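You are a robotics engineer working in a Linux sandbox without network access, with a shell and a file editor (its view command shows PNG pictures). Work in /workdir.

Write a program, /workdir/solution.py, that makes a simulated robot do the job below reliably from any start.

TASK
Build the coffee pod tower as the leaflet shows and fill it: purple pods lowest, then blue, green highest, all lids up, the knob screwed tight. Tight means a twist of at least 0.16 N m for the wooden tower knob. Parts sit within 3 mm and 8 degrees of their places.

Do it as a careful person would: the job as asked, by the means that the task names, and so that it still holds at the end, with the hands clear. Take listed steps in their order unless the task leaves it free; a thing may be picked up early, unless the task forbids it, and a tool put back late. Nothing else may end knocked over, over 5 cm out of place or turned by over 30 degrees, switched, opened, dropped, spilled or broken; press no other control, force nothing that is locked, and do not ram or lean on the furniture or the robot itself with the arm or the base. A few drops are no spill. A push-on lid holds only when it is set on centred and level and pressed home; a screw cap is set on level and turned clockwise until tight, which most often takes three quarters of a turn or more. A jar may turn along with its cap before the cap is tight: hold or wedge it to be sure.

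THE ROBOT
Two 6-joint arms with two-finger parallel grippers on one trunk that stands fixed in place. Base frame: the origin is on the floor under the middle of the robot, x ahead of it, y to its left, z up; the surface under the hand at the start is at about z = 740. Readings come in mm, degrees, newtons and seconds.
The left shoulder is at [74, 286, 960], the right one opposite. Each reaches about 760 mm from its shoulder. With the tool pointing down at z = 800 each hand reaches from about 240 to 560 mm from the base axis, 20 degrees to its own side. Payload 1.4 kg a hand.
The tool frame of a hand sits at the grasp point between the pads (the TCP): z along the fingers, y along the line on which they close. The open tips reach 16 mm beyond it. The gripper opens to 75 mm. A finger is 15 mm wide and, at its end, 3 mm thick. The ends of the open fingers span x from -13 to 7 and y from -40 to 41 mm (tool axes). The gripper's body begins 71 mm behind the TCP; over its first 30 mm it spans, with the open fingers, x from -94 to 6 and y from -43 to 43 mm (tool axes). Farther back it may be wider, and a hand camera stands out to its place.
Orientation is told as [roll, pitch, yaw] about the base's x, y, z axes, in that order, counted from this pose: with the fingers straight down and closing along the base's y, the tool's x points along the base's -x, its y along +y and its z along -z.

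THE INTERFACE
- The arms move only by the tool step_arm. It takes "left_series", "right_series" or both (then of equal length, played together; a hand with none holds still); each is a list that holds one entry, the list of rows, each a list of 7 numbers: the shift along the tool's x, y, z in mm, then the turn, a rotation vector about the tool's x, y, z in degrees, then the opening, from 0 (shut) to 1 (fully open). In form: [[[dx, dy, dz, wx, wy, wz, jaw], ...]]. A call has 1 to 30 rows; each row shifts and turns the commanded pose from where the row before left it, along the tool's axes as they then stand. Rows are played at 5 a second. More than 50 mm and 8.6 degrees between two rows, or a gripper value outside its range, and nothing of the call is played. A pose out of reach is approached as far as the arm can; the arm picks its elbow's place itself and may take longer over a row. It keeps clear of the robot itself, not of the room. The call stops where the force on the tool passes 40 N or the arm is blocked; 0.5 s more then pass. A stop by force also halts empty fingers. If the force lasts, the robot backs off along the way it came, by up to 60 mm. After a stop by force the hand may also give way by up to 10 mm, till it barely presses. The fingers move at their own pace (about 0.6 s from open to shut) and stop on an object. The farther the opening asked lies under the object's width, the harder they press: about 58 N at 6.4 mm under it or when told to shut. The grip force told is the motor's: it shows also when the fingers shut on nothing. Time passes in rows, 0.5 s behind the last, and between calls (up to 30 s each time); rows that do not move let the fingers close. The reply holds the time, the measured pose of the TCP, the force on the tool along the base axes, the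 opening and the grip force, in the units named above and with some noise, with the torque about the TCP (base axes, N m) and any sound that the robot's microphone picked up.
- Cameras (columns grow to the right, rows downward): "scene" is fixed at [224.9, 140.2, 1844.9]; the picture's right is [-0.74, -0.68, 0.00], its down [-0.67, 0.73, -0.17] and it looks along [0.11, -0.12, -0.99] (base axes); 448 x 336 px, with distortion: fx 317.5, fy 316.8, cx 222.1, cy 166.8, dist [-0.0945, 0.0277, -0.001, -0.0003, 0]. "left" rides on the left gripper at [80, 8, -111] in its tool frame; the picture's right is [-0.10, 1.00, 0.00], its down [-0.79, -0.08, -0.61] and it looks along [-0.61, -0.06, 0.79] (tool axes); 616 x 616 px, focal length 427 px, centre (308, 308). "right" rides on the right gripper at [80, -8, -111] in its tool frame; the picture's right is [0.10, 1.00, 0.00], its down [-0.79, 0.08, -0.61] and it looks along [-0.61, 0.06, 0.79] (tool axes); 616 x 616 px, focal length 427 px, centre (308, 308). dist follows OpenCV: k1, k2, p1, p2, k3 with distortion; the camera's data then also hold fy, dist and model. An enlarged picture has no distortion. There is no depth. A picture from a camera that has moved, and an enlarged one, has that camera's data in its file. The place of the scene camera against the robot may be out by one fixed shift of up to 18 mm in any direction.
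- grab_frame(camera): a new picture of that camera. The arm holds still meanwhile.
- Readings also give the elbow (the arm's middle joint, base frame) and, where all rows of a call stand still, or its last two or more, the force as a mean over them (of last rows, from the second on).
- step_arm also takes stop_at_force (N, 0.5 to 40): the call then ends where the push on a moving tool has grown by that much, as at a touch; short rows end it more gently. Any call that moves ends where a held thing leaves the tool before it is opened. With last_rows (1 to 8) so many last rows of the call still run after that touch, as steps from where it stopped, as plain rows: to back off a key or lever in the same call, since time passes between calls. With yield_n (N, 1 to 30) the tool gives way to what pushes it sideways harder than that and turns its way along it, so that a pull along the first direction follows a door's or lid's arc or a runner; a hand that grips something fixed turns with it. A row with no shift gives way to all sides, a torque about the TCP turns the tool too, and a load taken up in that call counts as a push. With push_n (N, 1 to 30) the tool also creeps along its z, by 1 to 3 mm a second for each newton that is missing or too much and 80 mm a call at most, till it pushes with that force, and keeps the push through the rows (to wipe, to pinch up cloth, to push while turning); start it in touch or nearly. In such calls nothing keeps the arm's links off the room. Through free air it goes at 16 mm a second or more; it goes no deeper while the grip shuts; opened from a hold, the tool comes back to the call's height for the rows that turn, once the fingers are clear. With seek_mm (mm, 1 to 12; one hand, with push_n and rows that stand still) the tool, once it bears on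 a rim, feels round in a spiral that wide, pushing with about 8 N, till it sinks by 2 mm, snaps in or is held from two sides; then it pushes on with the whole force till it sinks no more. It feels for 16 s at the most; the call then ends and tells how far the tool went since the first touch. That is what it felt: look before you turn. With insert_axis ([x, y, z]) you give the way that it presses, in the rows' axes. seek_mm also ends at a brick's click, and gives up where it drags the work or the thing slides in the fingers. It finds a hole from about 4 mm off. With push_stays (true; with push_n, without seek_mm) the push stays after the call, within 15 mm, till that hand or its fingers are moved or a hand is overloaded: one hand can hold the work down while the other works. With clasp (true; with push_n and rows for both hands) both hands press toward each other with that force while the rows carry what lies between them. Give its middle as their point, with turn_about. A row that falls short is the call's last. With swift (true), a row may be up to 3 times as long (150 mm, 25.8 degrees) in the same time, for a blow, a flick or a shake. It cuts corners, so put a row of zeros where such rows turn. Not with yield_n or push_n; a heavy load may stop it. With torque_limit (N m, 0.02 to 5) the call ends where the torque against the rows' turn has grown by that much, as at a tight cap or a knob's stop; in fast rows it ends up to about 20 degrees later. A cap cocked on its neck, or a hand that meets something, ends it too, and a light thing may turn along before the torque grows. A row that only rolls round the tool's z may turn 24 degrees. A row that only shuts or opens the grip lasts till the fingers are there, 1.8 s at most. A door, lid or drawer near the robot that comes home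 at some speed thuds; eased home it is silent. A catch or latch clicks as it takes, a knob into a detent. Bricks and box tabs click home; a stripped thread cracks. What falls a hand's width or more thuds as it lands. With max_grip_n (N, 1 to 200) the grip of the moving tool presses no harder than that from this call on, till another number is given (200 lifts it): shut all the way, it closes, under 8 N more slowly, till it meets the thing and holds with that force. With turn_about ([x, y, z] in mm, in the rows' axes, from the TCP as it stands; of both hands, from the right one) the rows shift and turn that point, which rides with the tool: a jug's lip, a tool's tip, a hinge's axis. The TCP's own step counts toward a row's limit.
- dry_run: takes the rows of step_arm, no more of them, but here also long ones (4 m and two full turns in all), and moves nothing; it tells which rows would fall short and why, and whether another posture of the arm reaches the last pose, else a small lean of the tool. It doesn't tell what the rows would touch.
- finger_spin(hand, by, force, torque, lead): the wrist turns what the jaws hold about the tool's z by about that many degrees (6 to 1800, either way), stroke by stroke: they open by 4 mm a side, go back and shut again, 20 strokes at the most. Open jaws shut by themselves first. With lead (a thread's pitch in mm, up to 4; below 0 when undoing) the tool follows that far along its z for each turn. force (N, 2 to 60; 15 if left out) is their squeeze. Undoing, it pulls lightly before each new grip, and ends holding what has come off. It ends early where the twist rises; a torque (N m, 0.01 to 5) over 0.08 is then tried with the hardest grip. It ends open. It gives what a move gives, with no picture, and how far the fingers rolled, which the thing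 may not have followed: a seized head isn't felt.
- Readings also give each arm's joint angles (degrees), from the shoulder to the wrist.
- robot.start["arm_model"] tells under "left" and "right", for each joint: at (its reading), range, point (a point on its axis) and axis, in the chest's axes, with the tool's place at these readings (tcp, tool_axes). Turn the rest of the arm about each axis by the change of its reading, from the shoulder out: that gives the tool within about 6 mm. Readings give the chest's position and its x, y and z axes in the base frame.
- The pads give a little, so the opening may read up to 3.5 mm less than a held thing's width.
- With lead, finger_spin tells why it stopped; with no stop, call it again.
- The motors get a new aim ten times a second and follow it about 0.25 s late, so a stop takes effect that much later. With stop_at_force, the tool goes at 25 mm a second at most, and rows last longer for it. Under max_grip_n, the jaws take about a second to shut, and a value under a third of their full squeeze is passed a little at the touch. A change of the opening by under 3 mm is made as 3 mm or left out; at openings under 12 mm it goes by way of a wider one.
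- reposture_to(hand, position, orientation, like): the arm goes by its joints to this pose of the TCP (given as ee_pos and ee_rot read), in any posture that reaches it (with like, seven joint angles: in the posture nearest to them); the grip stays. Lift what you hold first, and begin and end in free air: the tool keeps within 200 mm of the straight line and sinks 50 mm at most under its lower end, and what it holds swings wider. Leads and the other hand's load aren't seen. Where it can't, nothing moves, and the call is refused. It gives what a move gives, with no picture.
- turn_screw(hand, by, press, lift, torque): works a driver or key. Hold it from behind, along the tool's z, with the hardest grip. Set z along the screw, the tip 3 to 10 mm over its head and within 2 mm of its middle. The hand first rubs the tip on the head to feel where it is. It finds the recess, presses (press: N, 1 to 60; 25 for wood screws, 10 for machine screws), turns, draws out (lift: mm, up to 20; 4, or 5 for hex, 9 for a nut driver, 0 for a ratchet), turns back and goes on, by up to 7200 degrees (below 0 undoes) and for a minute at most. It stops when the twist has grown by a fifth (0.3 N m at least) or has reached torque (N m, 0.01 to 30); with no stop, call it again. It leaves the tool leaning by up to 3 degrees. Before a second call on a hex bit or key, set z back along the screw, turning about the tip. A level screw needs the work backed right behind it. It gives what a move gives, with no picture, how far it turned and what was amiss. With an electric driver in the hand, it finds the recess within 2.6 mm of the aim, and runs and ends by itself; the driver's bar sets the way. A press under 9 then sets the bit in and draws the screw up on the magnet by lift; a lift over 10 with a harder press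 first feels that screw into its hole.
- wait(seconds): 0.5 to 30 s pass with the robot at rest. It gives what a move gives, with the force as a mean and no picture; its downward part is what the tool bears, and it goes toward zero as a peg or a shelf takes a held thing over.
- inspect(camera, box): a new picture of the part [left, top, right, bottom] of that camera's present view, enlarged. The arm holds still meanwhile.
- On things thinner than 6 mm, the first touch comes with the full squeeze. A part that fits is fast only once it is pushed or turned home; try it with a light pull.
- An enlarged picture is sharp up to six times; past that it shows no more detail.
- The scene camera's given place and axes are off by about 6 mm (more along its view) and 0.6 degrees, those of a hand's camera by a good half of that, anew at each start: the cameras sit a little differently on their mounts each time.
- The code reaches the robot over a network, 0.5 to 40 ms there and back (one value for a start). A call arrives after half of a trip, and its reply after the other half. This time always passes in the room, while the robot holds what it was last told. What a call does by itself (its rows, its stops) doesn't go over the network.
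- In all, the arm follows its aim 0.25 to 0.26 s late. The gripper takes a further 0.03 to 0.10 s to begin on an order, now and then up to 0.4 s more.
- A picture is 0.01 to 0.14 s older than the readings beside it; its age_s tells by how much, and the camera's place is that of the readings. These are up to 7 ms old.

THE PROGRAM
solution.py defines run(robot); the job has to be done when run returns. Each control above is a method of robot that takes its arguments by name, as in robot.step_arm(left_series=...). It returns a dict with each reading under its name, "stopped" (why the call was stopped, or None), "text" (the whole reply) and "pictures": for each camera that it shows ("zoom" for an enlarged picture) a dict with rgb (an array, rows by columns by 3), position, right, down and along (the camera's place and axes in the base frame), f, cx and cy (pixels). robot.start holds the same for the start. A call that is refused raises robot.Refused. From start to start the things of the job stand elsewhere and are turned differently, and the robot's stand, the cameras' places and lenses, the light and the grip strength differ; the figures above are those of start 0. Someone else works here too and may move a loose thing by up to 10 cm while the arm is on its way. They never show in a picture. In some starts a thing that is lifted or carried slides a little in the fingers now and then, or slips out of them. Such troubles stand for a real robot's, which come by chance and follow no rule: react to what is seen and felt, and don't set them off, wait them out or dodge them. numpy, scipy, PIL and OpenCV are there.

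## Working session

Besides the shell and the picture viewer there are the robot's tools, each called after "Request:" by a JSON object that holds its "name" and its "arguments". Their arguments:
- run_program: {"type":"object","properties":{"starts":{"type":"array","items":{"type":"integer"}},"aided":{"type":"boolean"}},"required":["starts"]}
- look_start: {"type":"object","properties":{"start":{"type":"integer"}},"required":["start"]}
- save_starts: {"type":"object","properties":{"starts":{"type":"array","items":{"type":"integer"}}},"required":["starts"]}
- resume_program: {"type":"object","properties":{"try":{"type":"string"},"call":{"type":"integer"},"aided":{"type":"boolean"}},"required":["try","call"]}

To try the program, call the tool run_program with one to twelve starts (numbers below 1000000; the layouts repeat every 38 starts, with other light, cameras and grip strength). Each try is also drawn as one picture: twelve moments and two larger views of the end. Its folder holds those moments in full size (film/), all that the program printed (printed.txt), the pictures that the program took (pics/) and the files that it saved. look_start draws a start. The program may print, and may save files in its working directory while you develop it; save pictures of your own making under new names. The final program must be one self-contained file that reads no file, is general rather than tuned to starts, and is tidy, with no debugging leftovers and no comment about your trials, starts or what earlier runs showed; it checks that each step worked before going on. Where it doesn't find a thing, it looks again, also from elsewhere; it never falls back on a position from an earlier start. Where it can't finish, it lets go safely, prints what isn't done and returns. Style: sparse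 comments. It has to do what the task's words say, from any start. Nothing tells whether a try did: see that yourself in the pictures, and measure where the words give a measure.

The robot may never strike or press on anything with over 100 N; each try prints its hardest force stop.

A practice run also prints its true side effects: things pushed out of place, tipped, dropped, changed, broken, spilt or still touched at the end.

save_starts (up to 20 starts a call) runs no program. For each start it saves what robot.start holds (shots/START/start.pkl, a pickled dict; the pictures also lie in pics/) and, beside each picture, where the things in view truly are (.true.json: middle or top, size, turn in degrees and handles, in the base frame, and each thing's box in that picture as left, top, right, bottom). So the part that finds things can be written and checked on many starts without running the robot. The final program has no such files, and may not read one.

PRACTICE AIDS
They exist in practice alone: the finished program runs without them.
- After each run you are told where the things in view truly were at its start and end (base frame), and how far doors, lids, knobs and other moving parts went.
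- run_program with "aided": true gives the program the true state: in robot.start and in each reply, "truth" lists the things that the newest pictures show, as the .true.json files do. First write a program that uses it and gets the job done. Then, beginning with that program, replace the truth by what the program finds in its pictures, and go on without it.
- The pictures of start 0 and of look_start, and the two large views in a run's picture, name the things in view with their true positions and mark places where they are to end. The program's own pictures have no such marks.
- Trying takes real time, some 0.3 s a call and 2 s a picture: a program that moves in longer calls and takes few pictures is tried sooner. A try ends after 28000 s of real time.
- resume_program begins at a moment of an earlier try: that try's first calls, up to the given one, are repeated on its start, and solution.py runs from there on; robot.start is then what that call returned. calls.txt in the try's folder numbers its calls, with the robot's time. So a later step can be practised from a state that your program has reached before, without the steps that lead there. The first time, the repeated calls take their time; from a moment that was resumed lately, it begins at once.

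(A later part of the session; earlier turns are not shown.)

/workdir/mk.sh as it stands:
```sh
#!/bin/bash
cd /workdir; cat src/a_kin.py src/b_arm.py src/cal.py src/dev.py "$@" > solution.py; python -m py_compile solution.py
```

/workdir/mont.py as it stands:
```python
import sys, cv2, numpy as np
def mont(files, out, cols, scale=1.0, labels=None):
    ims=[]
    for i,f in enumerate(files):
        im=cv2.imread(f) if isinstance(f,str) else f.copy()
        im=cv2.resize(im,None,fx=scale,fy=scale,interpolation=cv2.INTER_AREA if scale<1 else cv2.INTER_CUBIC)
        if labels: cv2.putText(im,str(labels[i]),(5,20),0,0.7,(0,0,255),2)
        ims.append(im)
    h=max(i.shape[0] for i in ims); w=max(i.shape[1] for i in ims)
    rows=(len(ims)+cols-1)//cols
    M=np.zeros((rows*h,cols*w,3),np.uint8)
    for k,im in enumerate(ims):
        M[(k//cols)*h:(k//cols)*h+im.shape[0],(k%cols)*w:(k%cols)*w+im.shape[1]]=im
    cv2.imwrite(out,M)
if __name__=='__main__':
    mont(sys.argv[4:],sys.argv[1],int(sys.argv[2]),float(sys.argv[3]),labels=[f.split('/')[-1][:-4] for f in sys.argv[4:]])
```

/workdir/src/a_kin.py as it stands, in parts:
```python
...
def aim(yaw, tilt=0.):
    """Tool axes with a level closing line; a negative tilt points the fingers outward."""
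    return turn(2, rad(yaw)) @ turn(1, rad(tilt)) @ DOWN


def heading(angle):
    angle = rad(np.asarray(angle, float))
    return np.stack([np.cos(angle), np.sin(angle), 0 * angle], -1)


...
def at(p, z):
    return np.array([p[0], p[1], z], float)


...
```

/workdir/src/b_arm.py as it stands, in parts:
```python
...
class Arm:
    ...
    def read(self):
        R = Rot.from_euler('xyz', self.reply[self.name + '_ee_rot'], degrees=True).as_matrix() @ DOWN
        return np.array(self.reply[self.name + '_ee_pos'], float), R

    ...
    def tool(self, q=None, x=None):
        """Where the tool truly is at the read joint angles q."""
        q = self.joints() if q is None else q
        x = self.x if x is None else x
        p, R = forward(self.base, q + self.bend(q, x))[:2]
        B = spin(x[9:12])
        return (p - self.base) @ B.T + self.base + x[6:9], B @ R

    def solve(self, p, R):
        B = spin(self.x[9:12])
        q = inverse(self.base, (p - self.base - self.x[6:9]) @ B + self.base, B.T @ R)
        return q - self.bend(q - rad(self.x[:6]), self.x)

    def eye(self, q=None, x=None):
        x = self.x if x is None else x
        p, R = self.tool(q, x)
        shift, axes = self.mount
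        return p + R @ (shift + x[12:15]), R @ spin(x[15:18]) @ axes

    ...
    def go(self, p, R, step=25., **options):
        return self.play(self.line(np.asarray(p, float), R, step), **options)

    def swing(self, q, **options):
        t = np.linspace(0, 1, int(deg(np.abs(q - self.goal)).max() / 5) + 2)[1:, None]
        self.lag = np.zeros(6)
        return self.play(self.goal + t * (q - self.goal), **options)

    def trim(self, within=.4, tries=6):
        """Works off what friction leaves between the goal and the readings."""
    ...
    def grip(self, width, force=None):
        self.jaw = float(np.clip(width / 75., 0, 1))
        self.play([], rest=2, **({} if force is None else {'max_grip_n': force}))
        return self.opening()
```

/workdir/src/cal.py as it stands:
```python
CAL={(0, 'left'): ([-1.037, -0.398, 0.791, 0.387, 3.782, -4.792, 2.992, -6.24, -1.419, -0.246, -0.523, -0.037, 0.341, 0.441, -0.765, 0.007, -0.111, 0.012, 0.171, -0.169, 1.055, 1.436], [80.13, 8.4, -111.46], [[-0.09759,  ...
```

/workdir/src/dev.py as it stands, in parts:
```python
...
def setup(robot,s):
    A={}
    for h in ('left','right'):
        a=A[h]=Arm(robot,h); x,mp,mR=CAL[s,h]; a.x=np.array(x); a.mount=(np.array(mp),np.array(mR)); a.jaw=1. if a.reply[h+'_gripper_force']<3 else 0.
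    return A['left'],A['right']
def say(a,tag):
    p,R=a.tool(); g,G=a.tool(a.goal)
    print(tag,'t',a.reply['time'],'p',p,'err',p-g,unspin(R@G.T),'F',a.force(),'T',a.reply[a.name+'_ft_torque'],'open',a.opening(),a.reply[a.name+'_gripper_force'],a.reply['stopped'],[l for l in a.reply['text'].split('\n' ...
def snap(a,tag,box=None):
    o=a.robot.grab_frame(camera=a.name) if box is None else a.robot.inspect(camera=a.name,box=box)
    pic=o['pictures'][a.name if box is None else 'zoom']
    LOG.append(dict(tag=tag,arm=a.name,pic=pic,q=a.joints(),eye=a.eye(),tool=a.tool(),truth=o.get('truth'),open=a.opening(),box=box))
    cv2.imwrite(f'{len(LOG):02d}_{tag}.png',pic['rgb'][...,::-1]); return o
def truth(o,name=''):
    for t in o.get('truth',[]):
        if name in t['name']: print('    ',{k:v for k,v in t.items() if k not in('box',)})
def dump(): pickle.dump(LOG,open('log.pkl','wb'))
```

Request:
{"name": "run_program", "arguments": {"starts": [0], "aided": true}}

```text
start 0: the program ran to its end; ended at 73 s after 74 calls; force stops 0; side effects: none; picture: runs/009_start0/film.png
truly, at the start (base frame, mm): pod tower foot middle [554.0, 43.0, 851.0], turned -107.0 degrees; black tier middle [561.0, 408.0, 755.0], turned -90.0 degrees; purple pod middle [350.0, -12.0, 762.0], turned -76.0 degrees; purple pod middle [436.0, -188.0, 766.0], turned -20.0 degrees; purple pod middle [436.0, -346.0, 766.0], turned 50.0 degrees; purple pod middle [615.0, -291.0, 766.0], turned 49.0 degrees; chrome sleeve middle [593.0, -137.0, 764.0], turned -90.0 degrees; black tier middle [561.0, 236.0, 755.0], turned -90.0 degrees; blue pod middle [357.0, -267.0, 766.0], turned -65.0 degrees; blue pod middle [366.0, 75.0, 762.0], turned 19.0 degrees; blue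 pod middle [515.0, -188.0, 766.0], turned 75.0 degrees; blue pod middle [515.0, -346.0, 766.0], turned 145.0 degrees; chrome sleeve middle [426.0, -418.0, 760.0], turned -28.0 degrees; black tier middle [389.0, 236.0, 755.0], turned -90.0 degrees; green pod middle [357.0, -188.0, 766.0], turned -40.0 degrees; green pod middle [332.0, -349.0, 766.0], turned -147.0 degrees
truly, at the end (base frame, mm): pod tower foot middle [349.0, 59.0, 851.0], turned -107.0 degrees; black tier middle [555.0, 415.0, 755.0], turned -102.0 degrees; purple pod middle [511.0, 511.0, 768.0], turned -6.0 degrees; purple pod middle [436.0, -188.0, 766.0], turned -20.0 degrees; purple pod middle [436.0, -346.0, 766.0], turned 50.0 degrees; purple pod middle [615.0, -291.0, 766.0], turned 49.0 degrees; chrome sleeve middle [593.0, -137.0, 764.0], turned -90.0 degrees; black tier middle [561.0, 236.0, 755.0], turned -90.0 degrees; blue pod middle [357.0, -267.0, 766.0], turned -65.0 degrees; blue pod middle [509.0, 390.0, 773.0], turned 99.0 degrees; blue pod middle [515.0, -188.0, 766.0], turned 75.0 degrees; blue pod middle [515.0, -346.0, 766.0], turned 145.0 degrees; chrome sleeve middle [426.0, -418.0, 760.0], turned -28.0 degrees; black tier middle [389.0, 236.0, 755.0], turned -90.0 degrees; green pod middle [357.0, -188.0, 766.0], turned -40.0 degrees; green pod middle [332.0, -349.0, 766.0], turned -147.0 degrees
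0], 'size': [51.0, 51.0, 45.0], 'yaw': -20.0, 'tilt': 0, 'foot_top_z': [744.0, 789.0]}
     {'name': 'purple pod', 'centre': [436.0, -346.0, 766.0], 'size': [51.0, 51.0, 45.0], 'yaw': 50.0, 'tilt': 0, 'foot_top_z': [744.0, 789.0]}
     {'name': 'purple pod', 'centre': [615.0, -291.0, 766.0], 'size': [51.0, 51.0, 45.0], 'yaw': 49.0, 'tilt': 0, 'foot_top_z': [744.0, 789.0]}
     {'name': 'blue pod', 'centre': [357.0, -267.0, 766.0], 'size': [51.0, 51.0, 45.0], 'yaw': -65.0, 'tilt': 0, 'foot_top_z': [744.0, 789.0]}
     {'name': 'blue pod', 'centre': [509.0, 390.0, 773.0], 'size': [51.0, 51.0, 45.0], 'yaw': 99.0, 'tilt': 65, 'foot_top_z': [731.0, 815.0]}
     {'name': 'blue pod', 'centre': [515.0, -188.0, 766.0], 'size': [51.0, 51.0, 45.0], 'yaw': 75.0, 'tilt': 0, 'foot_top_z': [744.0, 789.0]}
     {'name': 'blue pod', 'centre': [515.0, -346.0, 766.0], 'size': [51.0, 51.0, 45.0], 'yaw': 145.0, 'tilt': 0, 'foot_top_z': [744.0, 789.0]}
     {'name': 'green pod', 'centre': [357.0, -188.0, 766.0], 'size': [51.0, 51.0, 45.0], 'yaw': -40.0, 'tilt': 0, 'foot_top_z': [744.0, 789.0]}
     {'name': 'green pod', 'centre': [332.0, -349.0, 766.0], 'size': [51.0, 51.0, 45.0], 'yaw': -147.0, 'tilt': 0, 'foot_top_z': [744.0, 789.0]}
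pre t 54.2 p [487.   62.  921.9] err [ 0.  -1.5 -3.1] [ 0.4  0.4 -0.3] F [ 0.4  1.2 -0.6] T [-0.02, 0.0, -0.04] open 74.6 0.1 None []
at t 57.5 p [553.8  43.3 904.4] err [-0.2  0.3 -0.6] [ 0.1 -0.   0.2] F [-1.3  0.6 -1.3] T [0.01, -0.03, 0.05] open 74.6 0.1 None []
grip t 59.0 p [554.   45.1 904.1] err [ 0.1  2.1 -0.9] [ 0.4 -0.1  0.4] F [-1.8  1.3  0.3] T [-0.13, -0.29, 0.03] open 9.9 58.4 None []
up t 60.1 p [548.2  48.  907.4] err [ -5.8   5.  -22.6] [1.4 2.4 0.3] F [-2.3  1.1 -9.7] T [-0.29, -0.59, 0.01] open 9.9 57.8 None []
     {'name': 'pod tower foot', 'centre': [546.0, 46.0, 853.0], 'size': [148.0, 148.0, 222.0], 'yaw': -107.0, 'tilt': 2, 'foot_top_z': [740.0, 966.0]}
carried t 68.5 p [346.4  61.8 925.5] err [-5.6  3.8 -4.5] [ 1.3  1.5 -0.4] F [ -0.2   0.6 -15.1] T [-0.07, 0.0, -0.03] open 9.9 58.4 None []
     {'name': 'pod tower foot', 'centre': [344.0, 61.0, 870.0], 'size': [148.0, 148.0, 222.0], 'yaw': -107.0, 'tilt': 1, 'foot_top_z': [758.0, 981.0]}
down t 70.4 p [348.7  60.  907.1] err [-3.3  1.9  3.1] [ 0.8  1.  -0.3] F [-1.5  0.1 -9.5] T [0.03, 0.32, -0.01] open 9.9 57.9 None []
     {'name': 'pod tower foot', 'centre': [349.0, 59.0, 851.0], 'size': [148.0, 148.0, 222.0], 'yaw': -107.0, 'tilt': 0, 'foot_top_z': [740.0, 962.0]}
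```

```bash
cd /workdir; grep -v "'name'" runs/009_start0/printed.txt | cut -c1-260 | head -60; ls runs/009_start0; cd runs/009_start0; python ../../mont.py ../../view/m.png 4 0.6 0[1-9]_*.png 1[0-2]_*.png
```

```text
left hand would fall short: row 1 (row 1: joint 4 at its end (1 is at the shoulder); short by 246.0 mm and 0.0 degrees; no clear posture reaches the last pose from here)
over t 4.0 p [366.3  74.5 841.7] err [ 0.3 -0.5  1.7] [-0.1 -0.4  0.1] F [ 2.7 -0.4  0. ] T [0.06, 0.03, 0.03] open 74.9 0.0 None []
at t 6.9 p [365.7  75.  782.6] err [-0.3  0.  -0.4] [ 0.2 -0.   0.1] F [ 0.3 -0.2  0. ] T [0.02, -0.03, -0.03] open 74.9 0.1 None []
grip t 10.7 p [365.4  74.9 782. ] err [-0.6 -0.1 -1. ] [-0.2  0.3 -0.1] F [ 1.  -0.2  1.3] T [0.06, 0.02, 0.02] open 49.8 10.7 None []
up t 11.8 p [362.1  76.6 845.6] err [-3.9  1.6 -4.5] [ 0.2  0.8 -0.2] F [-4.3  2.2 -1. ] T [-0.03, -0.05, -0.05] open 49.8 9.9 None []
hover t 20.1 p [526.7 372.8 806. ] err [1.1 0.2 1. ] [ 0.  -0.1 -0.1] F [-1.2  0.1 -0.4] T [-0.03, -0.01, 0.0] open 49.8 10.1 None []
down t 21.5 p [527.1 373.2 792.5] err [1.5 0.6 2.4] [ 0.  -0.1 -0. ] F [3.8 0.2 0.1] T [-0.02, 0.05, -0.03] open 49.8 10.5 None []
open t 22.6 p [526.5 372.5 791.1] err [ 0.9 -0.1  1.1] [ 0.1 -0.   0.2] F [-0.1 -0.4  0.4] T [-0.02, 0.01, -0.02] open 61.7 0.0 None []
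time: 24.9
left_ee_pos: [526.5, 374.4, 844.7]
left_ee_rot: [-4.5, -15.3, 6.2]
left_force: [0.1, 0.5, -1.1]
left_mean force: [0.55, 0.23, -0.42]
left_ft_torque: [0.03, -0.02, -0.05]
left_opening: 74.9
left_gripper_force: 0.0
left_joint angles: [-10.7, 45.2, 0.0, 72.0, 47.9, 84.3, -4.3]
left_elbow: [264.0, 338.0, 1145.9]
right_ee_pos: [350.7, -273.8, 967.2]
right_ee_rot: [0.4, -0.3, 0.0]
right_force: [0.8, -0.3, 0.8]
right_mean force: [0.0, 0.11, 0.1]
right_ft_torque: [-0.01, 0.0, 0.01]
right_opening: 74.9
right_gripper_force: 0.1
right_joint angles: [4.3, 13.7, 0.0, 92.1, 73.9, 89.6, 4.3]
right_elbow: [141.9, -293.9, 1216.9]
left joints allow a turn about the tool's z of: [110.0, -120.0]
chest position: [-0.0, 0.1, 960.0]
chest axes: [[1.0, 0.0, 0.0], [0.0, 1.0, 0.0], [0.0, 0.0, 1.0]]
over t 27.9 p [347.2  -9.1 838.2] err [-2.8  2.9 -1.8] [0.2 0.  0.4] F [ 1.2 -1.8 -0.1] T [0.03, 0.01, 0.02] open 74.9 0.1 None []
at t 33.8 p [350.4 -12.4 782.5] err [ 0.4 -0.5 -0.6] [-0.1  0.1 -0.2] F [ 1.5 -2.  -0.4] T [0.02, 0.0, 0.01] open 74.9 0.1 None []
grip t 37.5 p [350.5 -12.9 782.2] err [ 0.5 -1.  -0.9] [-0.   0.1 -0.1] F [0.3 0.1 1.8] T [0.04, 0.04, -0.02] open 49.5 9.7 None []
up t 38.7 p [348.5 -11.7 844.3] err [-1.5  0.3 -5.7] [ 0.3  0.5 -0.1] F [ 0.3 -0.1 -0.9] T [-0.05, 0.0, -0.04] open 49.5 8.9 None []
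hover t 46.7 p [525.4 443.3 804.5] err [-0.2 -0.1 -0.5] [ 0.3  0.1 -0. ] F [-1.9 -0.3 -0.5] T [0.01, -0.04, -0.04] open 49.5 9.4 None []
down t 48.2 p [527.3 443.6 799.6] err [1.8 0.2 9.5] [ 0.3 -0.3 -0.1] F [2.4 1.5 4.9] T [-0.05, 0.03, -0.01] open 49.5 9.0 None []
open t 49.3 p [527.2 443.9 798.1] err [1.7 0.5 8.1] [ 0.3 -0.4 -0.1] F [0.3 0.5 1.1] T [0.01, 0.07, -0.02] open 61.7 0.1 None []
pre t 54.2 p [487.   62.  921.9] err [ 0.  -1.5 -3.1] [ 0.4  0.4 -0.3] F [ 0.4  1.2 -0.6] T [-0.02, 0.0, -0.04] open 74.6 0.1 None []
at t 57.5 p [553.8  43.3 904.4] err [-0.2  0.3 -0.6] [ 0.1 -0.   0.2] F [-1.3  0.6 -1.3] T [0.01, -0.03, 0.05] open 74.6 0.1 None []
grip t 59.0 p [554.   45.1 904.1] err [ 0.1  2.1 -0.9] [ 0.4 -0.1  0.4] F [-1.8  1.3  0.3] T [-0.13, -0.29, 0.03] open 9.9 58.4 None []
up t 60.1 p [548.2  48.  907.4] err [ -5.8   5.  -22.6] [1.4 2.4 0.3] F [-2.3  1.1 -9.7] T [-0.29, -0.59, 0.01] open 9.9 57.8 None []
carried t 68.5 p [346.4  61.8 925.5] err [-5.6  3.8 -4.5] [ 1.3  1.5 -0.4] F [ -0.2   0.6 -15.1] T [-0.07, 0.0, -0.03] open 9.9 58.4 None []
down t 70.4 p [348.7  60.  907.1] err [-3.3  1.9  3.1] [ 0.8  1.  -0.3] F [-1.5  0.1 -9.5] T [0.03, 0.32, -0.01] open 9.9 57.9 None []
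01_over.png
02_at.png
03_held.png
04_hover.png
05_after.png
06_over.png
07_at.png
08_held.png
09_hover.png
10_after.png
11_pre.png
12_post.png
13_footup.png
14_footup.png
15_footdown.png
calls.txt
film
film.png
log.pkl
pics
printed.txt
solution.py
```

View /workdir/view/m.png

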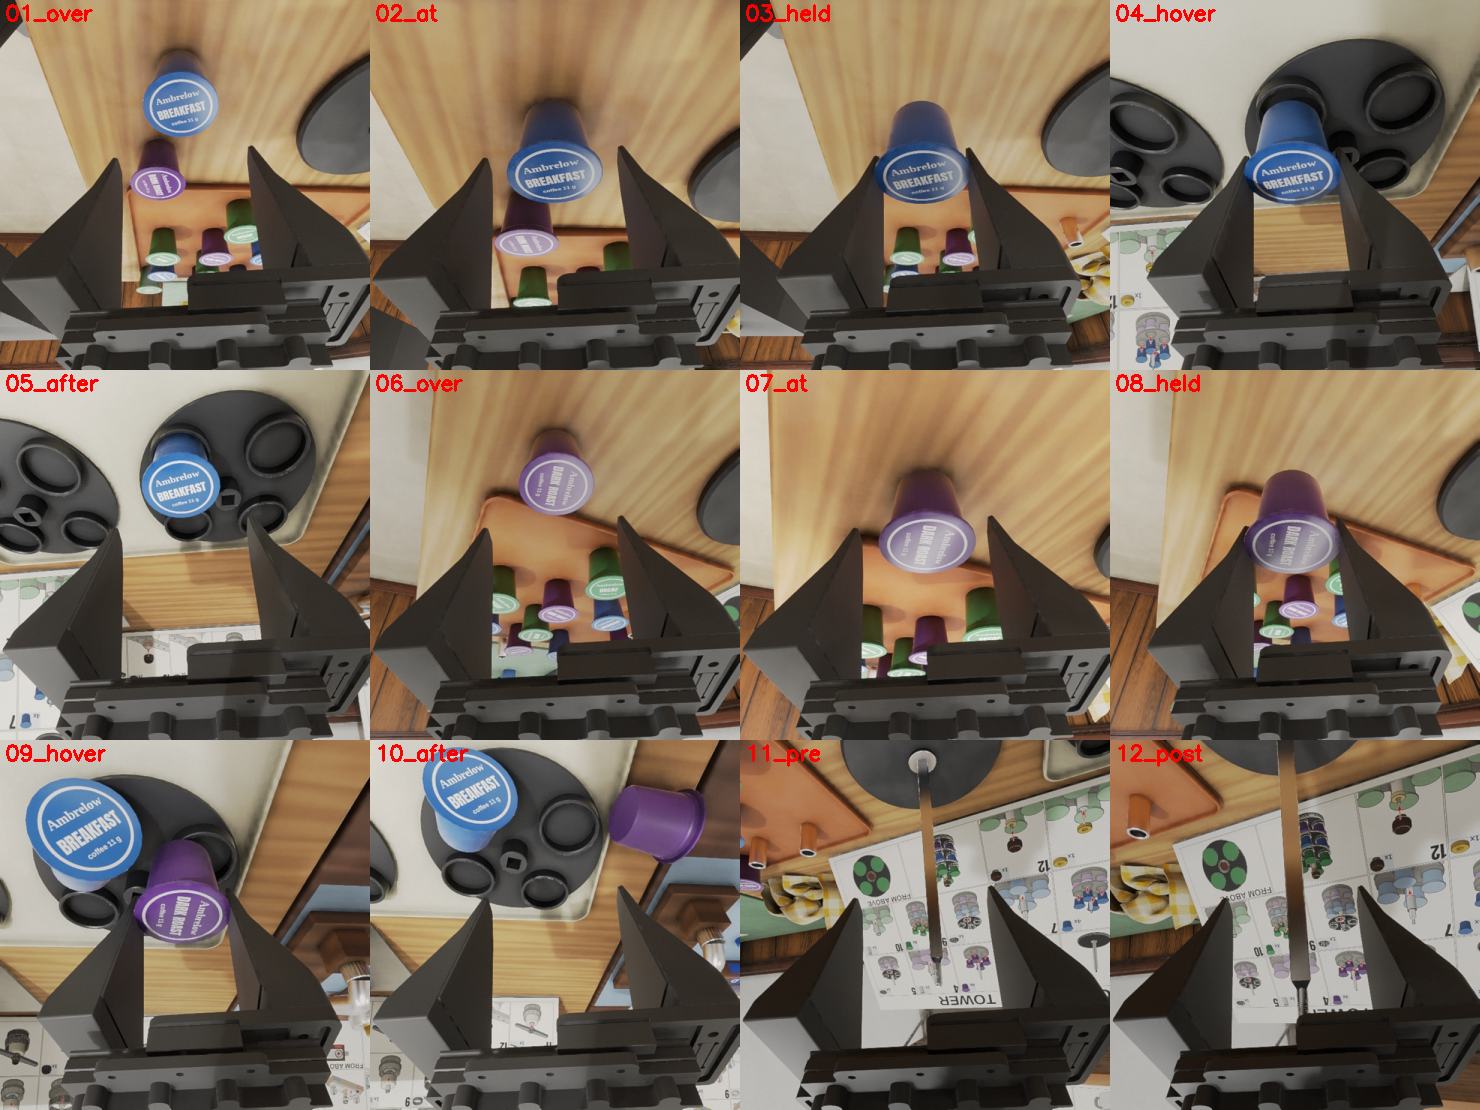

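```bash
cd /workdir; tail -3 runs/009_start0/calls.txt | cut -c1-200; cat > src/e2.py <<'E'
def proj(a,P):
    p,R=a.eye(); Q=(np.array(P)-p)@R; return Q[:2]/Q[2]*426.8+308
def zoom(a,tag,P,w=55):
    u,v=np.clip(proj(a,P),w,616-w); return snap(a,tag,[int(u-w),int(v-w),int(u+w),int(v+w)])
def run(robot):
    L,Rt=setup(robot,0); F=np.array([349,59,962.])
    try:
        L.go(L.tool()[0]+[0,0,40],L.tool()[1])
        for yaw,tilt,d,z in [(-40,-30,30,990),(-70,-20,25,990),(-10,-20,25,985),(-40,-5,45,975)]:
            L.go(at(F-heading(yaw)*d,z),aim(yaw,tilt),rest=2); say(L,'look'); snap(L,'post'); zoom(L,'postz',F-[0,0,12])
        L.swing(L.solve(np.array([330,300,960.]),aim(0,-20)))
        for yaw,tilt,p in [(20,-30,(350,380,850)),(60,-10,(340,370,830))]:
            L.swing(L.solve(np.array(p,float),aim(yaw,tilt)),rest=2); snap(L,'knob')
        T=np.array([389,236,744.]); R=aim(-45,-30); ring=T+50*heading(135); corner=np.array([7,0,16.])
        g=at(ring+4*heading(-45),748)-R@corner
        L.grip(58); L.swing(L.solve(g+[0,0,50],R)); L.go(g+[0,0,8],R,10); L.trim(); L.go(g,R,4); L.trim(); say(L,'at'); snap(L,'ring')
        L.grip(0,200); say(L,'grip'); L.go(g+[0,0,50],R,10,rest=1); say(L,'up'); truth(snap(L,'tier'),'tier')
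        hold=R.T@(T-g); R=aim(-62,-30)
        L.go(g+[0,0,240],aim(-45,-30)); L.go(at(F,975)-R@hold,R); L.trim(); say(L,'over'); truth(snap(L,'over'),'tier'); zoom(L,'overz',at(F,990))
        for z in (955,940,930,920,900,870,840,800,770,756):
            L.go(at(F,z)-R@hold,R,6); say(L,f'z{z}'); o=snap(L,f'z{z}'); truth(o,'foot'); print([t for t in o['truth'] if 'tier' in t['name'] and t['centre'][1]<150])
        L.grip(58); say(L,'open'); L.go(L.tool()[0]+[0,0,30],R,rest=1); truth(snap(L,'done'),'tier')
    except Trouble as e: print('trouble',e)
    dump()
E
./mk.sh src/e2.py
```

```text
72 71.7 s step_arm
73 73.1 s step_arm
74 73.1 s grab_frame
```

Request:
{"name": "resume_program", "arguments": {"try": "runs/009_start0", "call": 74, "aided": true}}

```text
start 0: the program ran to its end; ended at 136 s after 68 calls; force stops 2, the hardest at 46 N; side effects: none; picture: runs/010_start0/film.png
truly, at the start (base frame, mm): pod tower foot middle [554.0, 43.0, 851.0], turned -107.0 degrees; black tier middle [561.0, 408.0, 755.0], turned -90.0 degrees; purple pod middle [350.0, -12.0, 762.0], turned -76.0 degrees; purple pod middle [436.0, -188.0, 766.0], turned -20.0 degrees; purple pod middle [436.0, -346.0, 766.0], turned 50.0 degrees; purple pod middle [615.0, -291.0, 766.0], turned 49.0 degrees; chrome sleeve middle [593.0, -137.0, 764.0], turned -90.0 degrees; black tier middle [561.0, 236.0, 755.0], turned -90.0 degrees; blue pod middle [357.0, -267.0, 766.0], turned -65.0 degrees; blue pod middle [366.0, 75.0, 762.0], turned 19.0 degrees; blue pod middle [515.0, -188.0, 766.0], turned 75.0 degrees; blue pod middle [515.0, -346.0, 766.0], turned 145.0 degrees; chrome sleeve middle [426.0, -418.0, 760.0], turned -28.0 degrees; black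 tier middle [389.0, 236.0, 755.0], turned -90.0 degrees; green pod middle [357.0, -188.0, 766.0], turned -40.0 degrees; green pod middle [332.0, -349.0, 766.0], turned -147.0 degrees
truly, at the end (base frame, mm): pod tower foot middle [349.0, 59.0, 851.0], turned -107.0 degrees; black tier middle [555.0, 415.0, 755.0], turned -102.0 degrees; purple pod middle [511.0, 511.0, 768.0], turned -6.0 degrees; purple pod middle [436.0, -188.0, 766.0], turned -20.0 degrees; purple pod middle [436.0, -346.0, 766.0], turned 50.0 degrees; purple pod middle [615.0, -291.0, 766.0], turned 49.0 degrees; chrome sleeve middle [593.0, -137.0, 764.0], turned -90.0 degrees; black tier middle [561.0, 236.0, 755.0], turned -90.0 degrees; blue pod middle [357.0, -267.0, 766.0], turned -65.0 degrees; blue pod middle [509.0, 390.0, 773.0], turned 99.0 degrees; blue pod middle [515.0, -188.0, 766.0], turned 75.0 degrees; blue pod middle [515.0, -346.0, 766.0], turned 145.0 degrees; chrome sleeve middle [426.0, -418.0, 760.0], turned -28.0 degrees; black tier middle [349.0, 59.0, 767.0], turned -107.0 degrees; green pod middle [357.0, -188.0, 766.0], turned -40.0 degrees; green pod middle [332.0, -349.0, 766.0], turned -147.0 degrees
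0.0] open 44.2 57.9 None []
     {'name': 'pod tower foot', 'centre': [349.0, 59.0, 851.0], 'size': [148.0, 148.0, 222.0], 'yaw': -107.0, 'tilt': 0, 'foot_top_z': [740.0, 962.0]}
[{'name': 'black tier', 'centre': [348.0, 59.0, 854.0], 'size': [148.0, 148.0, 22.0], 'yaw': -107.0, 'tilt': 0, 'foot_top_z': [843.0, 865.0]}]
z800 t 130.7 p [325.9 100.9 851.8] err [-0.6 -0.4 30.4] [-1.  -0.4 -0.1] F [-9.7 12.6 29. ] T [-0.33, -0.26, -0.19] open 44.2 57.5 None []
     {'name': 'pod tower foot', 'centre': [349.0, 59.0, 851.0], 'size': [148.0, 148.0, 222.0], 'yaw': -107.0, 'tilt': 0, 'foot_top_z': [740.0, 962.0]}
[{'name': 'black tier', 'centre': [349.0, 59.0, 850.0], 'size': [148.0, 148.0, 22.0], 'yaw': -107.0, 'tilt': 4, 'foot_top_z': [833.0, 868.0]}]
z770 t 131.9 p [326.2 101.2 857.4] err [-0.3 -0.1 36.1] [-1.4 -0.9 -0.3] F [0.6 1.2 2.1] T [0.09, 0.04, -0.02] open 44.2 58.3 stopped in row 3 (left hand): the force on the tool passed its limit at 45 N (the readings are from after the stop); the commanded pose is now the measured one []
     {'name': 'pod tower foot', 'centre': [349.0, 59.0, 851.0], 'size': [148.0, 148.0, 222.0], 'yaw': -107.0, 'tilt': 0, 'foot_top_z': [740.0, 962.0]}
[{'name': 'black tier', 'centre': [349.0, 59.0, 850.0], 'size': [148.0, 148.0, 22.0], 'yaw': -107.0, 'tilt': 3, 'foot_top_z': [834.0, 867.0]}]
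z756 t 132.9 p [326.2 101.3 857.8] err [-0.3 -0.1 36.4] [-1.5 -0.7 -0.4] F [ 1.  -0.7 -2.7] T [0.15, 0.13, -0.01] open 44.2 58.4 stopped in row 3 (left hand): the force on the tool passed its limit at 46 N (the readings are from after the stop); the commanded pose is now the measured one []
     {'name': 'pod tower foot', 'centre': [349.0, 59.0, 851.0], 'size': [148.0, 148.0, 222.0], 'yaw': -107.0, 'tilt': 0, 'foot_top_z': [740.0, 962.0]}
[{'name': 'black tier', 'centre': [348.0, 59.0, 850.0], 'size': [148.0, 148.0, 22.0], 'yaw': -107.0, 'tilt': 2, 'foot_top_z': [835.0, 865.0]}]
open t 134.1 p [328.6 100.  857.1] err [ 2.1 -1.3 35.8] [-2.  -1.3 -0.2] F [-0.4  1.6  1.2] T [-0.01, 0.05, -0.04] open 58.4 0.1 None []
     {'name': 'black tier', 'centre': [555.0, 415.0, 755.0], 'size': [148.0, 148.0, 22.0], 'yaw': -102.0, 'tilt': 0, 'foot_top_z': [744.0, 766.0]}
     {'name': 'black tier', 'centre': [561.0, 236.0, 755.0], 'size': [148.0, 148.0, 22.0], 'yaw': -90.0, 'tilt': 0, 'foot_top_z': [744.0, 766.0]}
     {'name': 'black tier', 'centre': [349.0, 59.0, 767.0], 'size': [148.0, 148.0, 22.0], 'yaw': -107.0, 'tilt': 0, 'foot_top_z': [756.0, 778.0]}
```

```bash
cd /workdir; grep -v "^ *{'name'" runs/010_start0/printed.txt | sed "s/'size': \[[^]]*\], //; s/'name': //; s/'box.*//" | cut -c1-200 | head -32; cd runs/010_start0; ls *.png | tr '\n' ' '; python ../../mont.py ../../view/m.png 4 0.6 0[1-9]_*.png 1[0-2]_*.png; python ../../mont.py ../../view/m2.png 4 0.6 1[3-9]_*.png 2[0-5]_*.png
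```

```text
look t 76.2 p [325.   79.4 995. ] err [-1.   1.1  5. ] [-0.3 -0.6  0.1] F [-0.5  0.8 -2.2] T [0.02, -0.04, 0.04] open 74.6 0.1 None []
look t 78.5 p [339.8  82.8 994.2] err [-0.7  0.3  4.1] [-0.5 -0.6  0.3] F [-1.   1.  -1.4] T [0.01, -0.02, 0.03] open 74.6 0.1 None []
look t 81.7 p [324.5  64.3 990.3] err [0.1 1.  5.3] [-0.7 -0.4 -0.2] F [-0.2  0.8  0.6] T [-0.03, 0.01, -0.04] open 74.6 0.1 None []
look t 84.0 p [313.1  88.1 979.9] err [-1.4  0.2  4.9] [-0.5 -0.6  0.2] F [-0.7  0.9 -1.3] T [-0.01, -0.01, -0.03] open 74.6 0.1 None []
at t 106.6 p [355.3 269.7 765.3] err [ 0.3 -0.2 -0. ] [-0.   0.   0.2] F [ 2.7  0.8 -1.8] T [-0.04, 0.01, 0.01] open 57.8 0.0 None []
grip t 108.3 p [354.3 270.3 764.8] err [-0.7  0.4 -0.5] [ 0.   0.  -0.2] F [ 1.7 -0.1  0.3] T [0.02, 0.05, 0.04] open 44.2 57.4 None []
up t 110.0 p [348.1 270.2 809.1] err [-7.   0.3 -6.3] [ 0.   1.2 -0.1] F [ 0.  -0.7 -2. ] T [0.02, 0.01, 0.01] open 44.2 58.0 None []
over t 118.8 p [327.1 100.4 996.3] err [ 0.6 -0.9 -0. ] [ 0.  -0.2 -0.1] F [ 0.9 -0.5 -0.3] T [0.05, 0.02, -0.01] open 44.2 58.3 None []
z955 t 120.3 p [325.7 101.2 976.5] err [-0.8 -0.1  0.2] [0.2 0.2 0.1] F [-2.4  0.7 -1.5] T [0.06, 0.1, 0.0] open 44.2 57.8 None []
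[{'black tier', 'centre': [348.0, 59.0, 966.0], 'yaw': -107.0, 'tilt': 1, 'foot_top_z': [954.0, 978.0]}]
z940 t 121.6 p [326.5 100.2 963.6] err [ 0.  -1.1  2.2] [-0.1 -0.3 -0. ] F [ 1.   0.1 -0.3] T [0.06, 0.03, -0.05] open 44.2 58.1 None []
[{'black tier', 'centre': [349.0, 58.0, 953.0], 'yaw': -107.0, 'tilt': 0, 'foot_top_z': [942.0, 964.0]}]
z930 t 122.6 p [325.6 100.3 954.2] err [-0.8 -1.   2.8] [-0.2 -0.2 -0.1] F [ 0.3  0.2 -0.9] T [0.04, 0.07, 0.01] open 44.2 58.5 None []
[{'black tier', 'centre': [349.0, 59.0, 944.0], 'yaw': -107.0, 'tilt': 0, 'foot_top_z': [933.0, 955.0]}]
z920 t 123.6 p [326.7 101.  943.3] err [ 0.2 -0.3  1.9] [-0.1 -0.2  0.1] F [-3.1  1.3 -1.3] T [0.11, 0.09, 0.03] open 44.2 57.6 None []
[{'black tier', 'centre': [349.0, 59.0, 933.0], 'yaw': -107.0, 'tilt': 0, 'foot_top_z': [922.0, 944.0]}]
z900 t 125.1 p [325.7 100.9 923.8] err [-0.8 -0.4  2.4] [-0.1 -0.2  0. ] F [1.  0.1 1. ] T [0.07, 0.04, -0.03] open 44.2 57.8 None []
[{'black tier', 'centre': [348.0, 59.0, 914.0], 'yaw': -107.0, 'tilt': 0, 'foot_top_z': [902.0, 925.0]}]
z870 t 126.9 p [326.1 100.2 894.8] err [-0.4 -1.2  3.5] [-0.1 -0.1  0. ] F [ 0.2  0.3 -0.3] T [0.05, 0.05, -0.03] open 44.2 58.2 None []
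[{'black tier', 'centre': [349.0, 58.0, 885.0], 'yaw': -107.0, 'tilt': 0, 'foot_top_z': [873.0, 896.0]}]
z840 t 128.7 p [325.9 100.4 864.2] err [-0.6 -0.9  2.8] [-0.  -0.2  0.1] F [-0.4  0.9 -0.2] T [0.1, 0.06, 0.0] open 44.2 57.9 None []
[{'black tier', 'centre': [348.0, 59.0, 854.0], 'yaw': -107.0, 'tilt': 0, 'foot_top_z': [843.0, 865.0]}]
z800 t 130.7 p [325.9 100.9 851.8] err [-0.6 -0.4 30.4] [-1.  -0.4 -0.1] F [-9.7 12.6 29. ] T [-0.33, -0.26, -0.19] open 44.2 57.5 None []
[{'black tier', 'centre': [349.0, 59.0, 850.0], 'yaw': -107.0, 'tilt': 4, 'foot_top_z': [833.0, 868.0]}]
z770 t 131.9 p [326.2 101.2 857.4] err [-0.3 -0.1 36.1] [-1.4 -0.9 -0.3] F [0.6 1.2 2.1] T [0.09, 0.04, -0.02] open 44.2 58.3 stopped in row 3 (left hand): the force on the tool passed its limit at 45
[{'black tier', 'centre': [349.0, 59.0, 850.0], 'yaw': -107.0, 'tilt': 3, 'foot_top_z': [834.0, 867.0]}]
z756 t 132.9 p [326.2 101.3 857.8] err [-0.3 -0.1 36.4] [-1.5 -0.7 -0.4] F [ 1.  -0.7 -2.7] T [0.15, 0.13, -0.01] open 44.2 58.4 stopped in row 3 (left hand): the force on the tool passed its limit at
[{'black tier', 'centre': [348.0, 59.0, 850.0], 'yaw': -107.0, 'tilt': 2, 'foot_top_z': [835.0, 865.0]}]
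open t 134.1 p [328.6 100.  857.1] err [ 2.1 -1.3 35.8] [-2.  -1.3 -0.2] F [-0.4  1.6  1.2] T [-0.01, 0.05, -0.04] open 58.4 0.1 None []
01_post.png 02_postz.png 03_post.png 04_postz.png 05_post.png 06_postz.png 07_post.png 08_postz.png 09_knob.png 10_knob.png 11_ring.png 12_tier.png 13_over.png 14_overz.png 15_z955.png 16_z940.png 17_z930.png 18_z920.png 19_z900.png 20_z870.png 21_z840.png 22_z800.png 23_z770.png 24_z756.png 25_done.png film.png 
```

View /workdir/view/m.png

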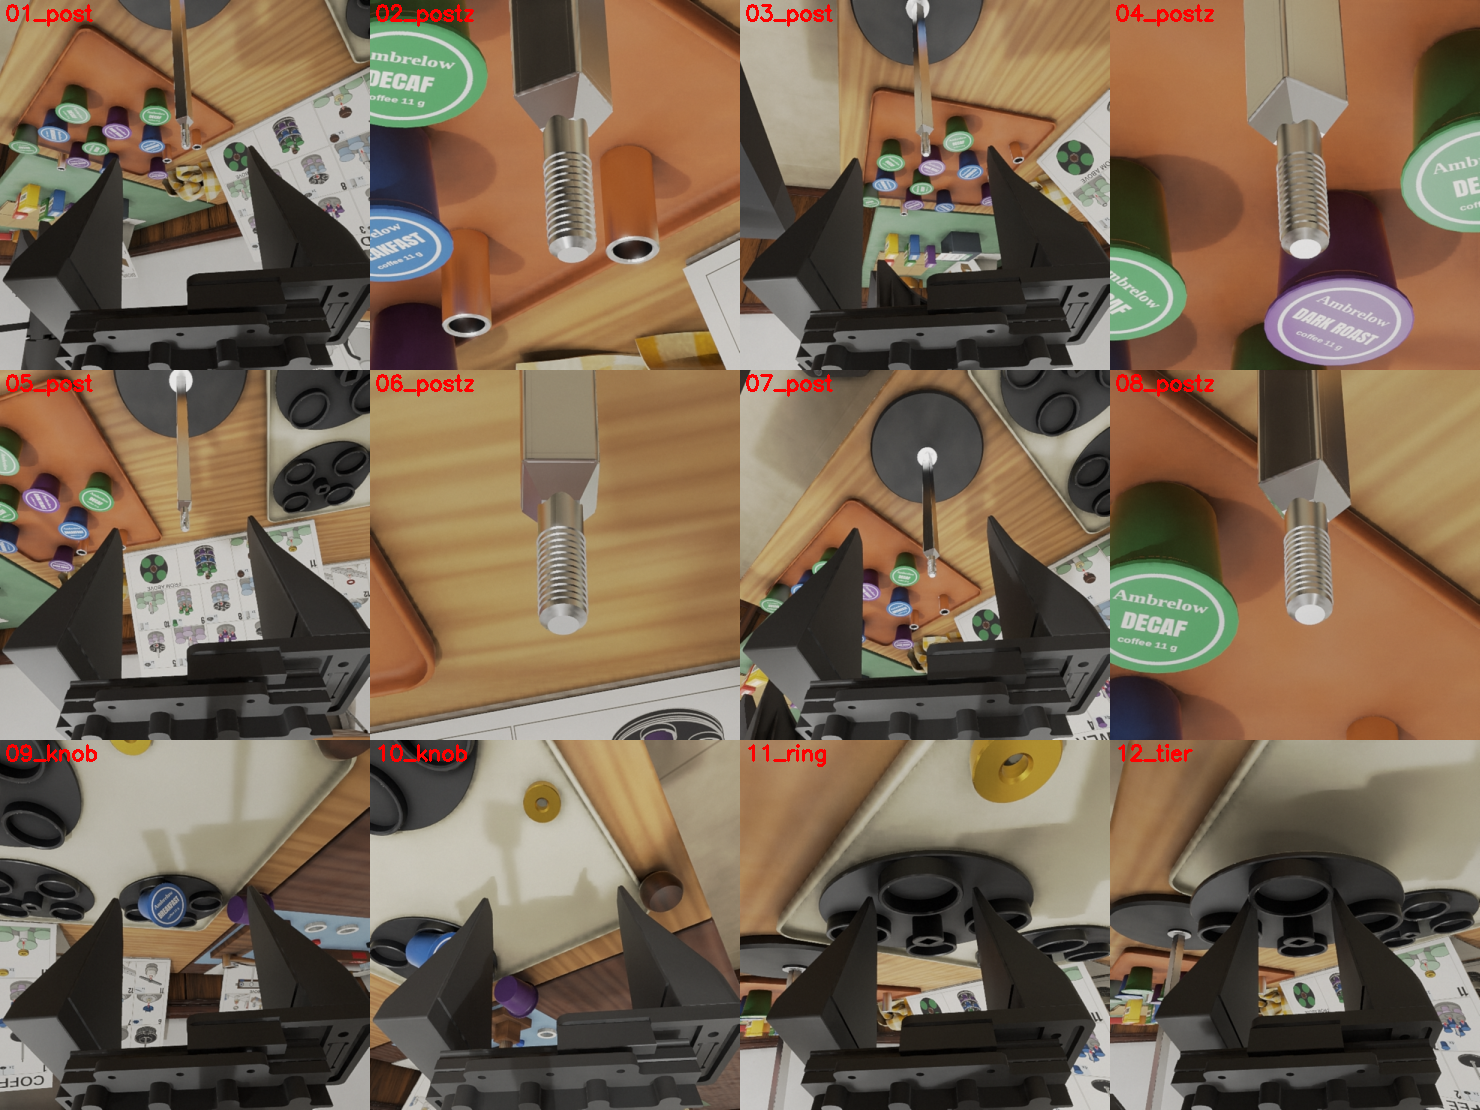

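View /workdir/view/m2.png

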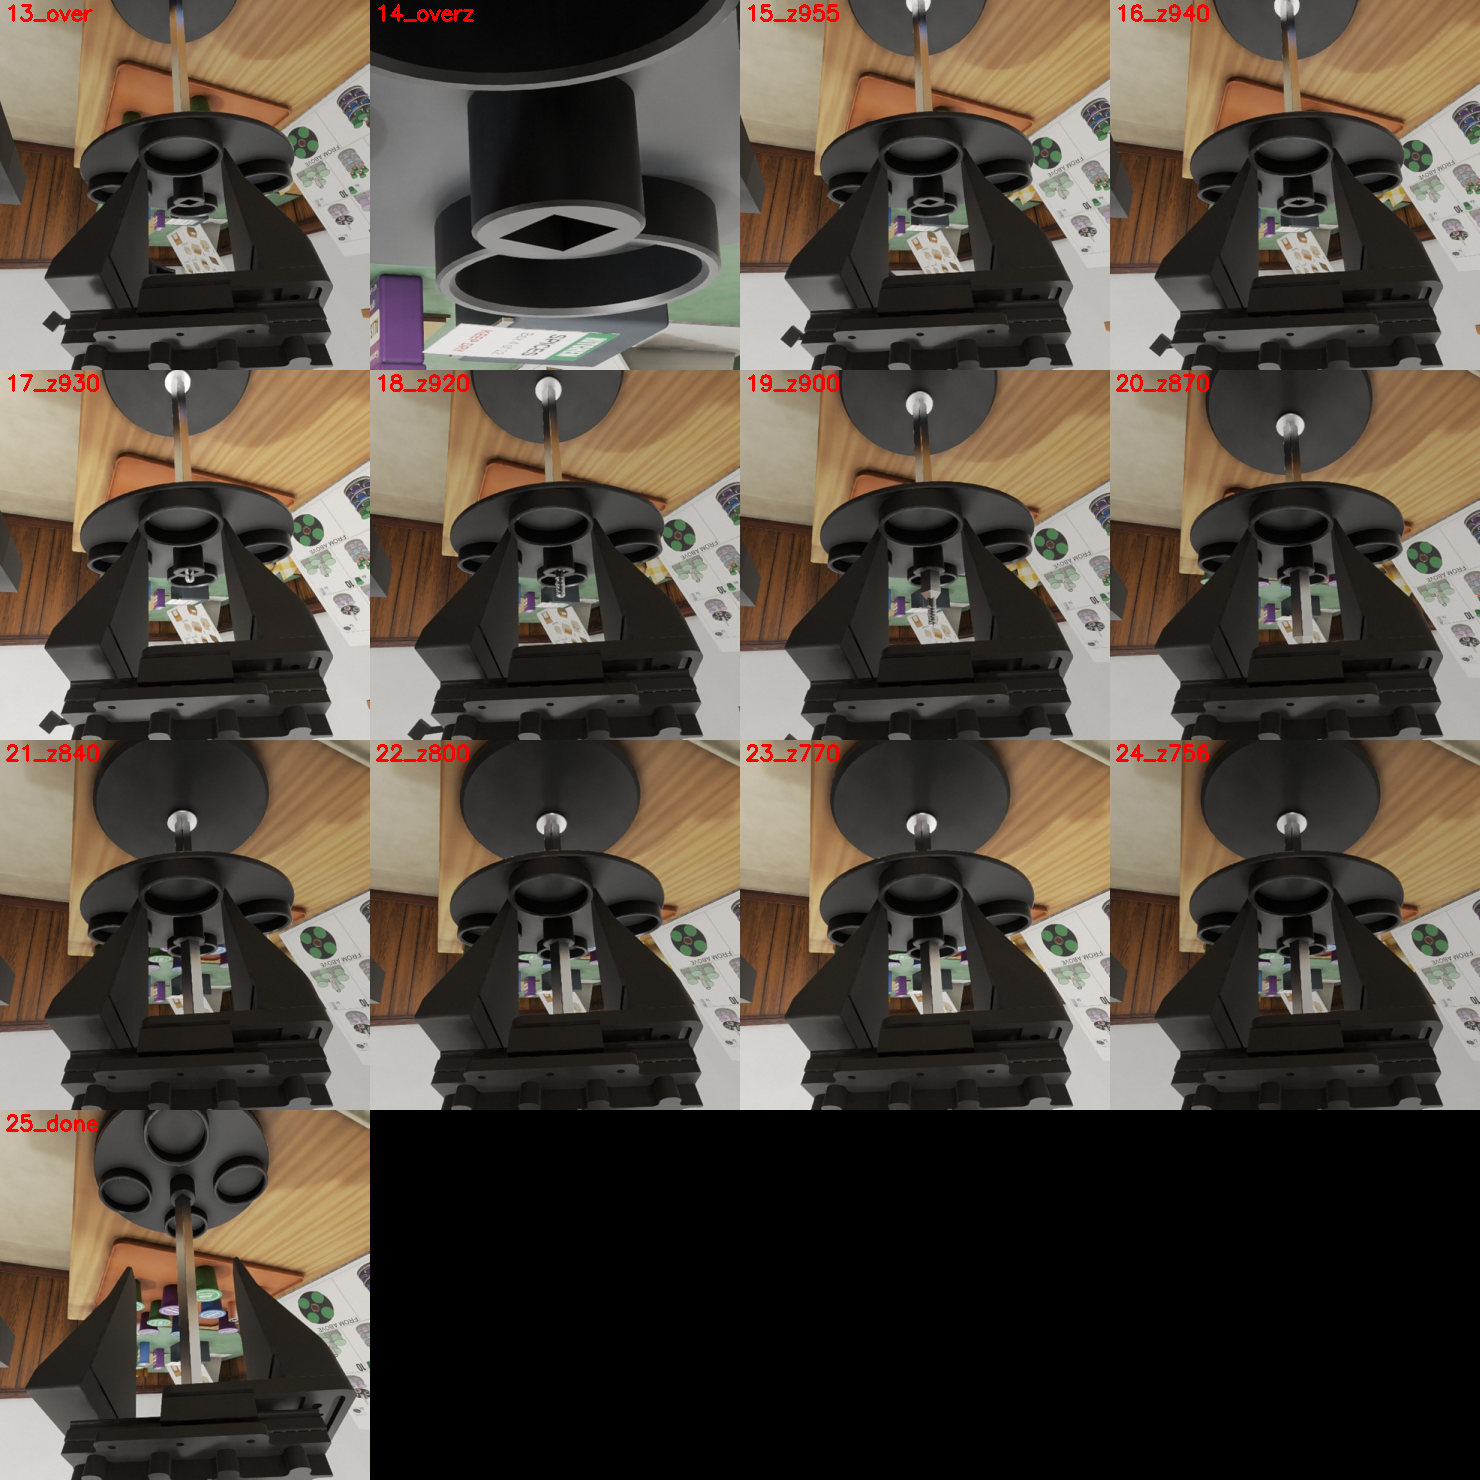

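```bash
cd /workdir; cat > t.py <<'E'
import pickle,sys
exec(open('src/a_kin.py').read())
np.set_printoptions(precision=1,suppress=True,linewidth=200)
L=pickle.load(open('runs/010_start0/log.pkl','rb'))
def hit(l,uv,z):
    p,R=l['eye']; pic=l['pic']; d=R@np.array([(uv[0]-pic['cx'])/pic['f'],(uv[1]-pic['cy'])/pic['f'],1]); return p+d*(z-p[2])/d[2]
s=1/.6
print(L[1]['pic']['rgb'].shape,L[1]['pic']['f'],L[1]['pic']['cx'],L[1]['pic']['cy'],L[1]['box'],{k:v for k,v in L[1]['pic'].items() if k!='rgb'},{k:v for k,v in L[0]['pic'].items() if k!='rgb'})
print('washer',hit(L[9],((542-370)*s,(804-740)*s),752),hit(L[10],((1014-740)*s,(769-740)*s),752))
print('knob',hit(L[9],((663-370)*s,(897-740)*s),768))
print('sleeves',hit(L[0],(197*s,147*s),784),hit(L[0],(167*s,161*s),784))
E
python t.py; grep -i -c "thud\|sound" runs/010_start0/printed.txt; ls runs/010_start0/pics | head -5; cat runs/010_start0/pics/*zoom*.json | head -c 600
```

```text
(616, 616, 3) 2390.1 324.8 767.2 [250, 171, 360, 281] {'position': array([ 228.1,  163. , 1050. ]), 'right': array([ 0.7,  0.7, -0.1]), 'down': array([ 0.3, -0.2,  0.9]), 'along': array([ 0.7, -0.6, -0.4]), 'f': 2390.1, 'cx': 324.8, 'cy': 767.2, 'age_s': 0.039} {'position': array([ 228.1,  163. , 1050. ]), 'right': array([ 0.7,  0.7, -0.1]), 'down': array([ 0.3, -0.2,  0.9]), 'along': array([ 0.7, -0.6, -0.4]), 'f': 426.8, 'cx': 308.0, 'cy': 308.0, 'age_s': 0.026}
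washer [331.1 343.  752. ] [329.3 343.8 752. ]
knob [291.5 458.  768. ]
sleeves [ 590.3 -130.8  784. ] [ 584.5 -217.5  784. ]
0
088_left.json
088_left.png
091_left.json
091_left.png
092_zoom.json
{"position": [228.1, 163.0, 1050.0], "right": [0.6613, 0.7484, -0.0511], "down": [0.2985, -0.2, 0.9332], "along": [0.6881, -0.6325, -0.3557], "f": 2390.1, "cx": 324.8, "cy": 767.2, "age_s": 0.039}{"position": [297.7, 194.5, 1066.8], "right": [0.9423, 0.3327, -0.0364], "down": [0.1913, -0.4461, 0.8743], "along": [0.2747, -0.8308, -0.484], "f": 2390.1, "cx": 313.6, "cy": 694.4, "age_s": 0.037}{"position": [212.2, 88.5, 1070.2], "right": [0.1904, 0.9793, -0.0675], "down": [0.5488, -0.0492, 0.8345], "along": [0.8139, -0.1959, -0.5469], "f": 2390.1, "cx": 319.2, "cy": 655.2, "age_s": 0.049}{"positi
```

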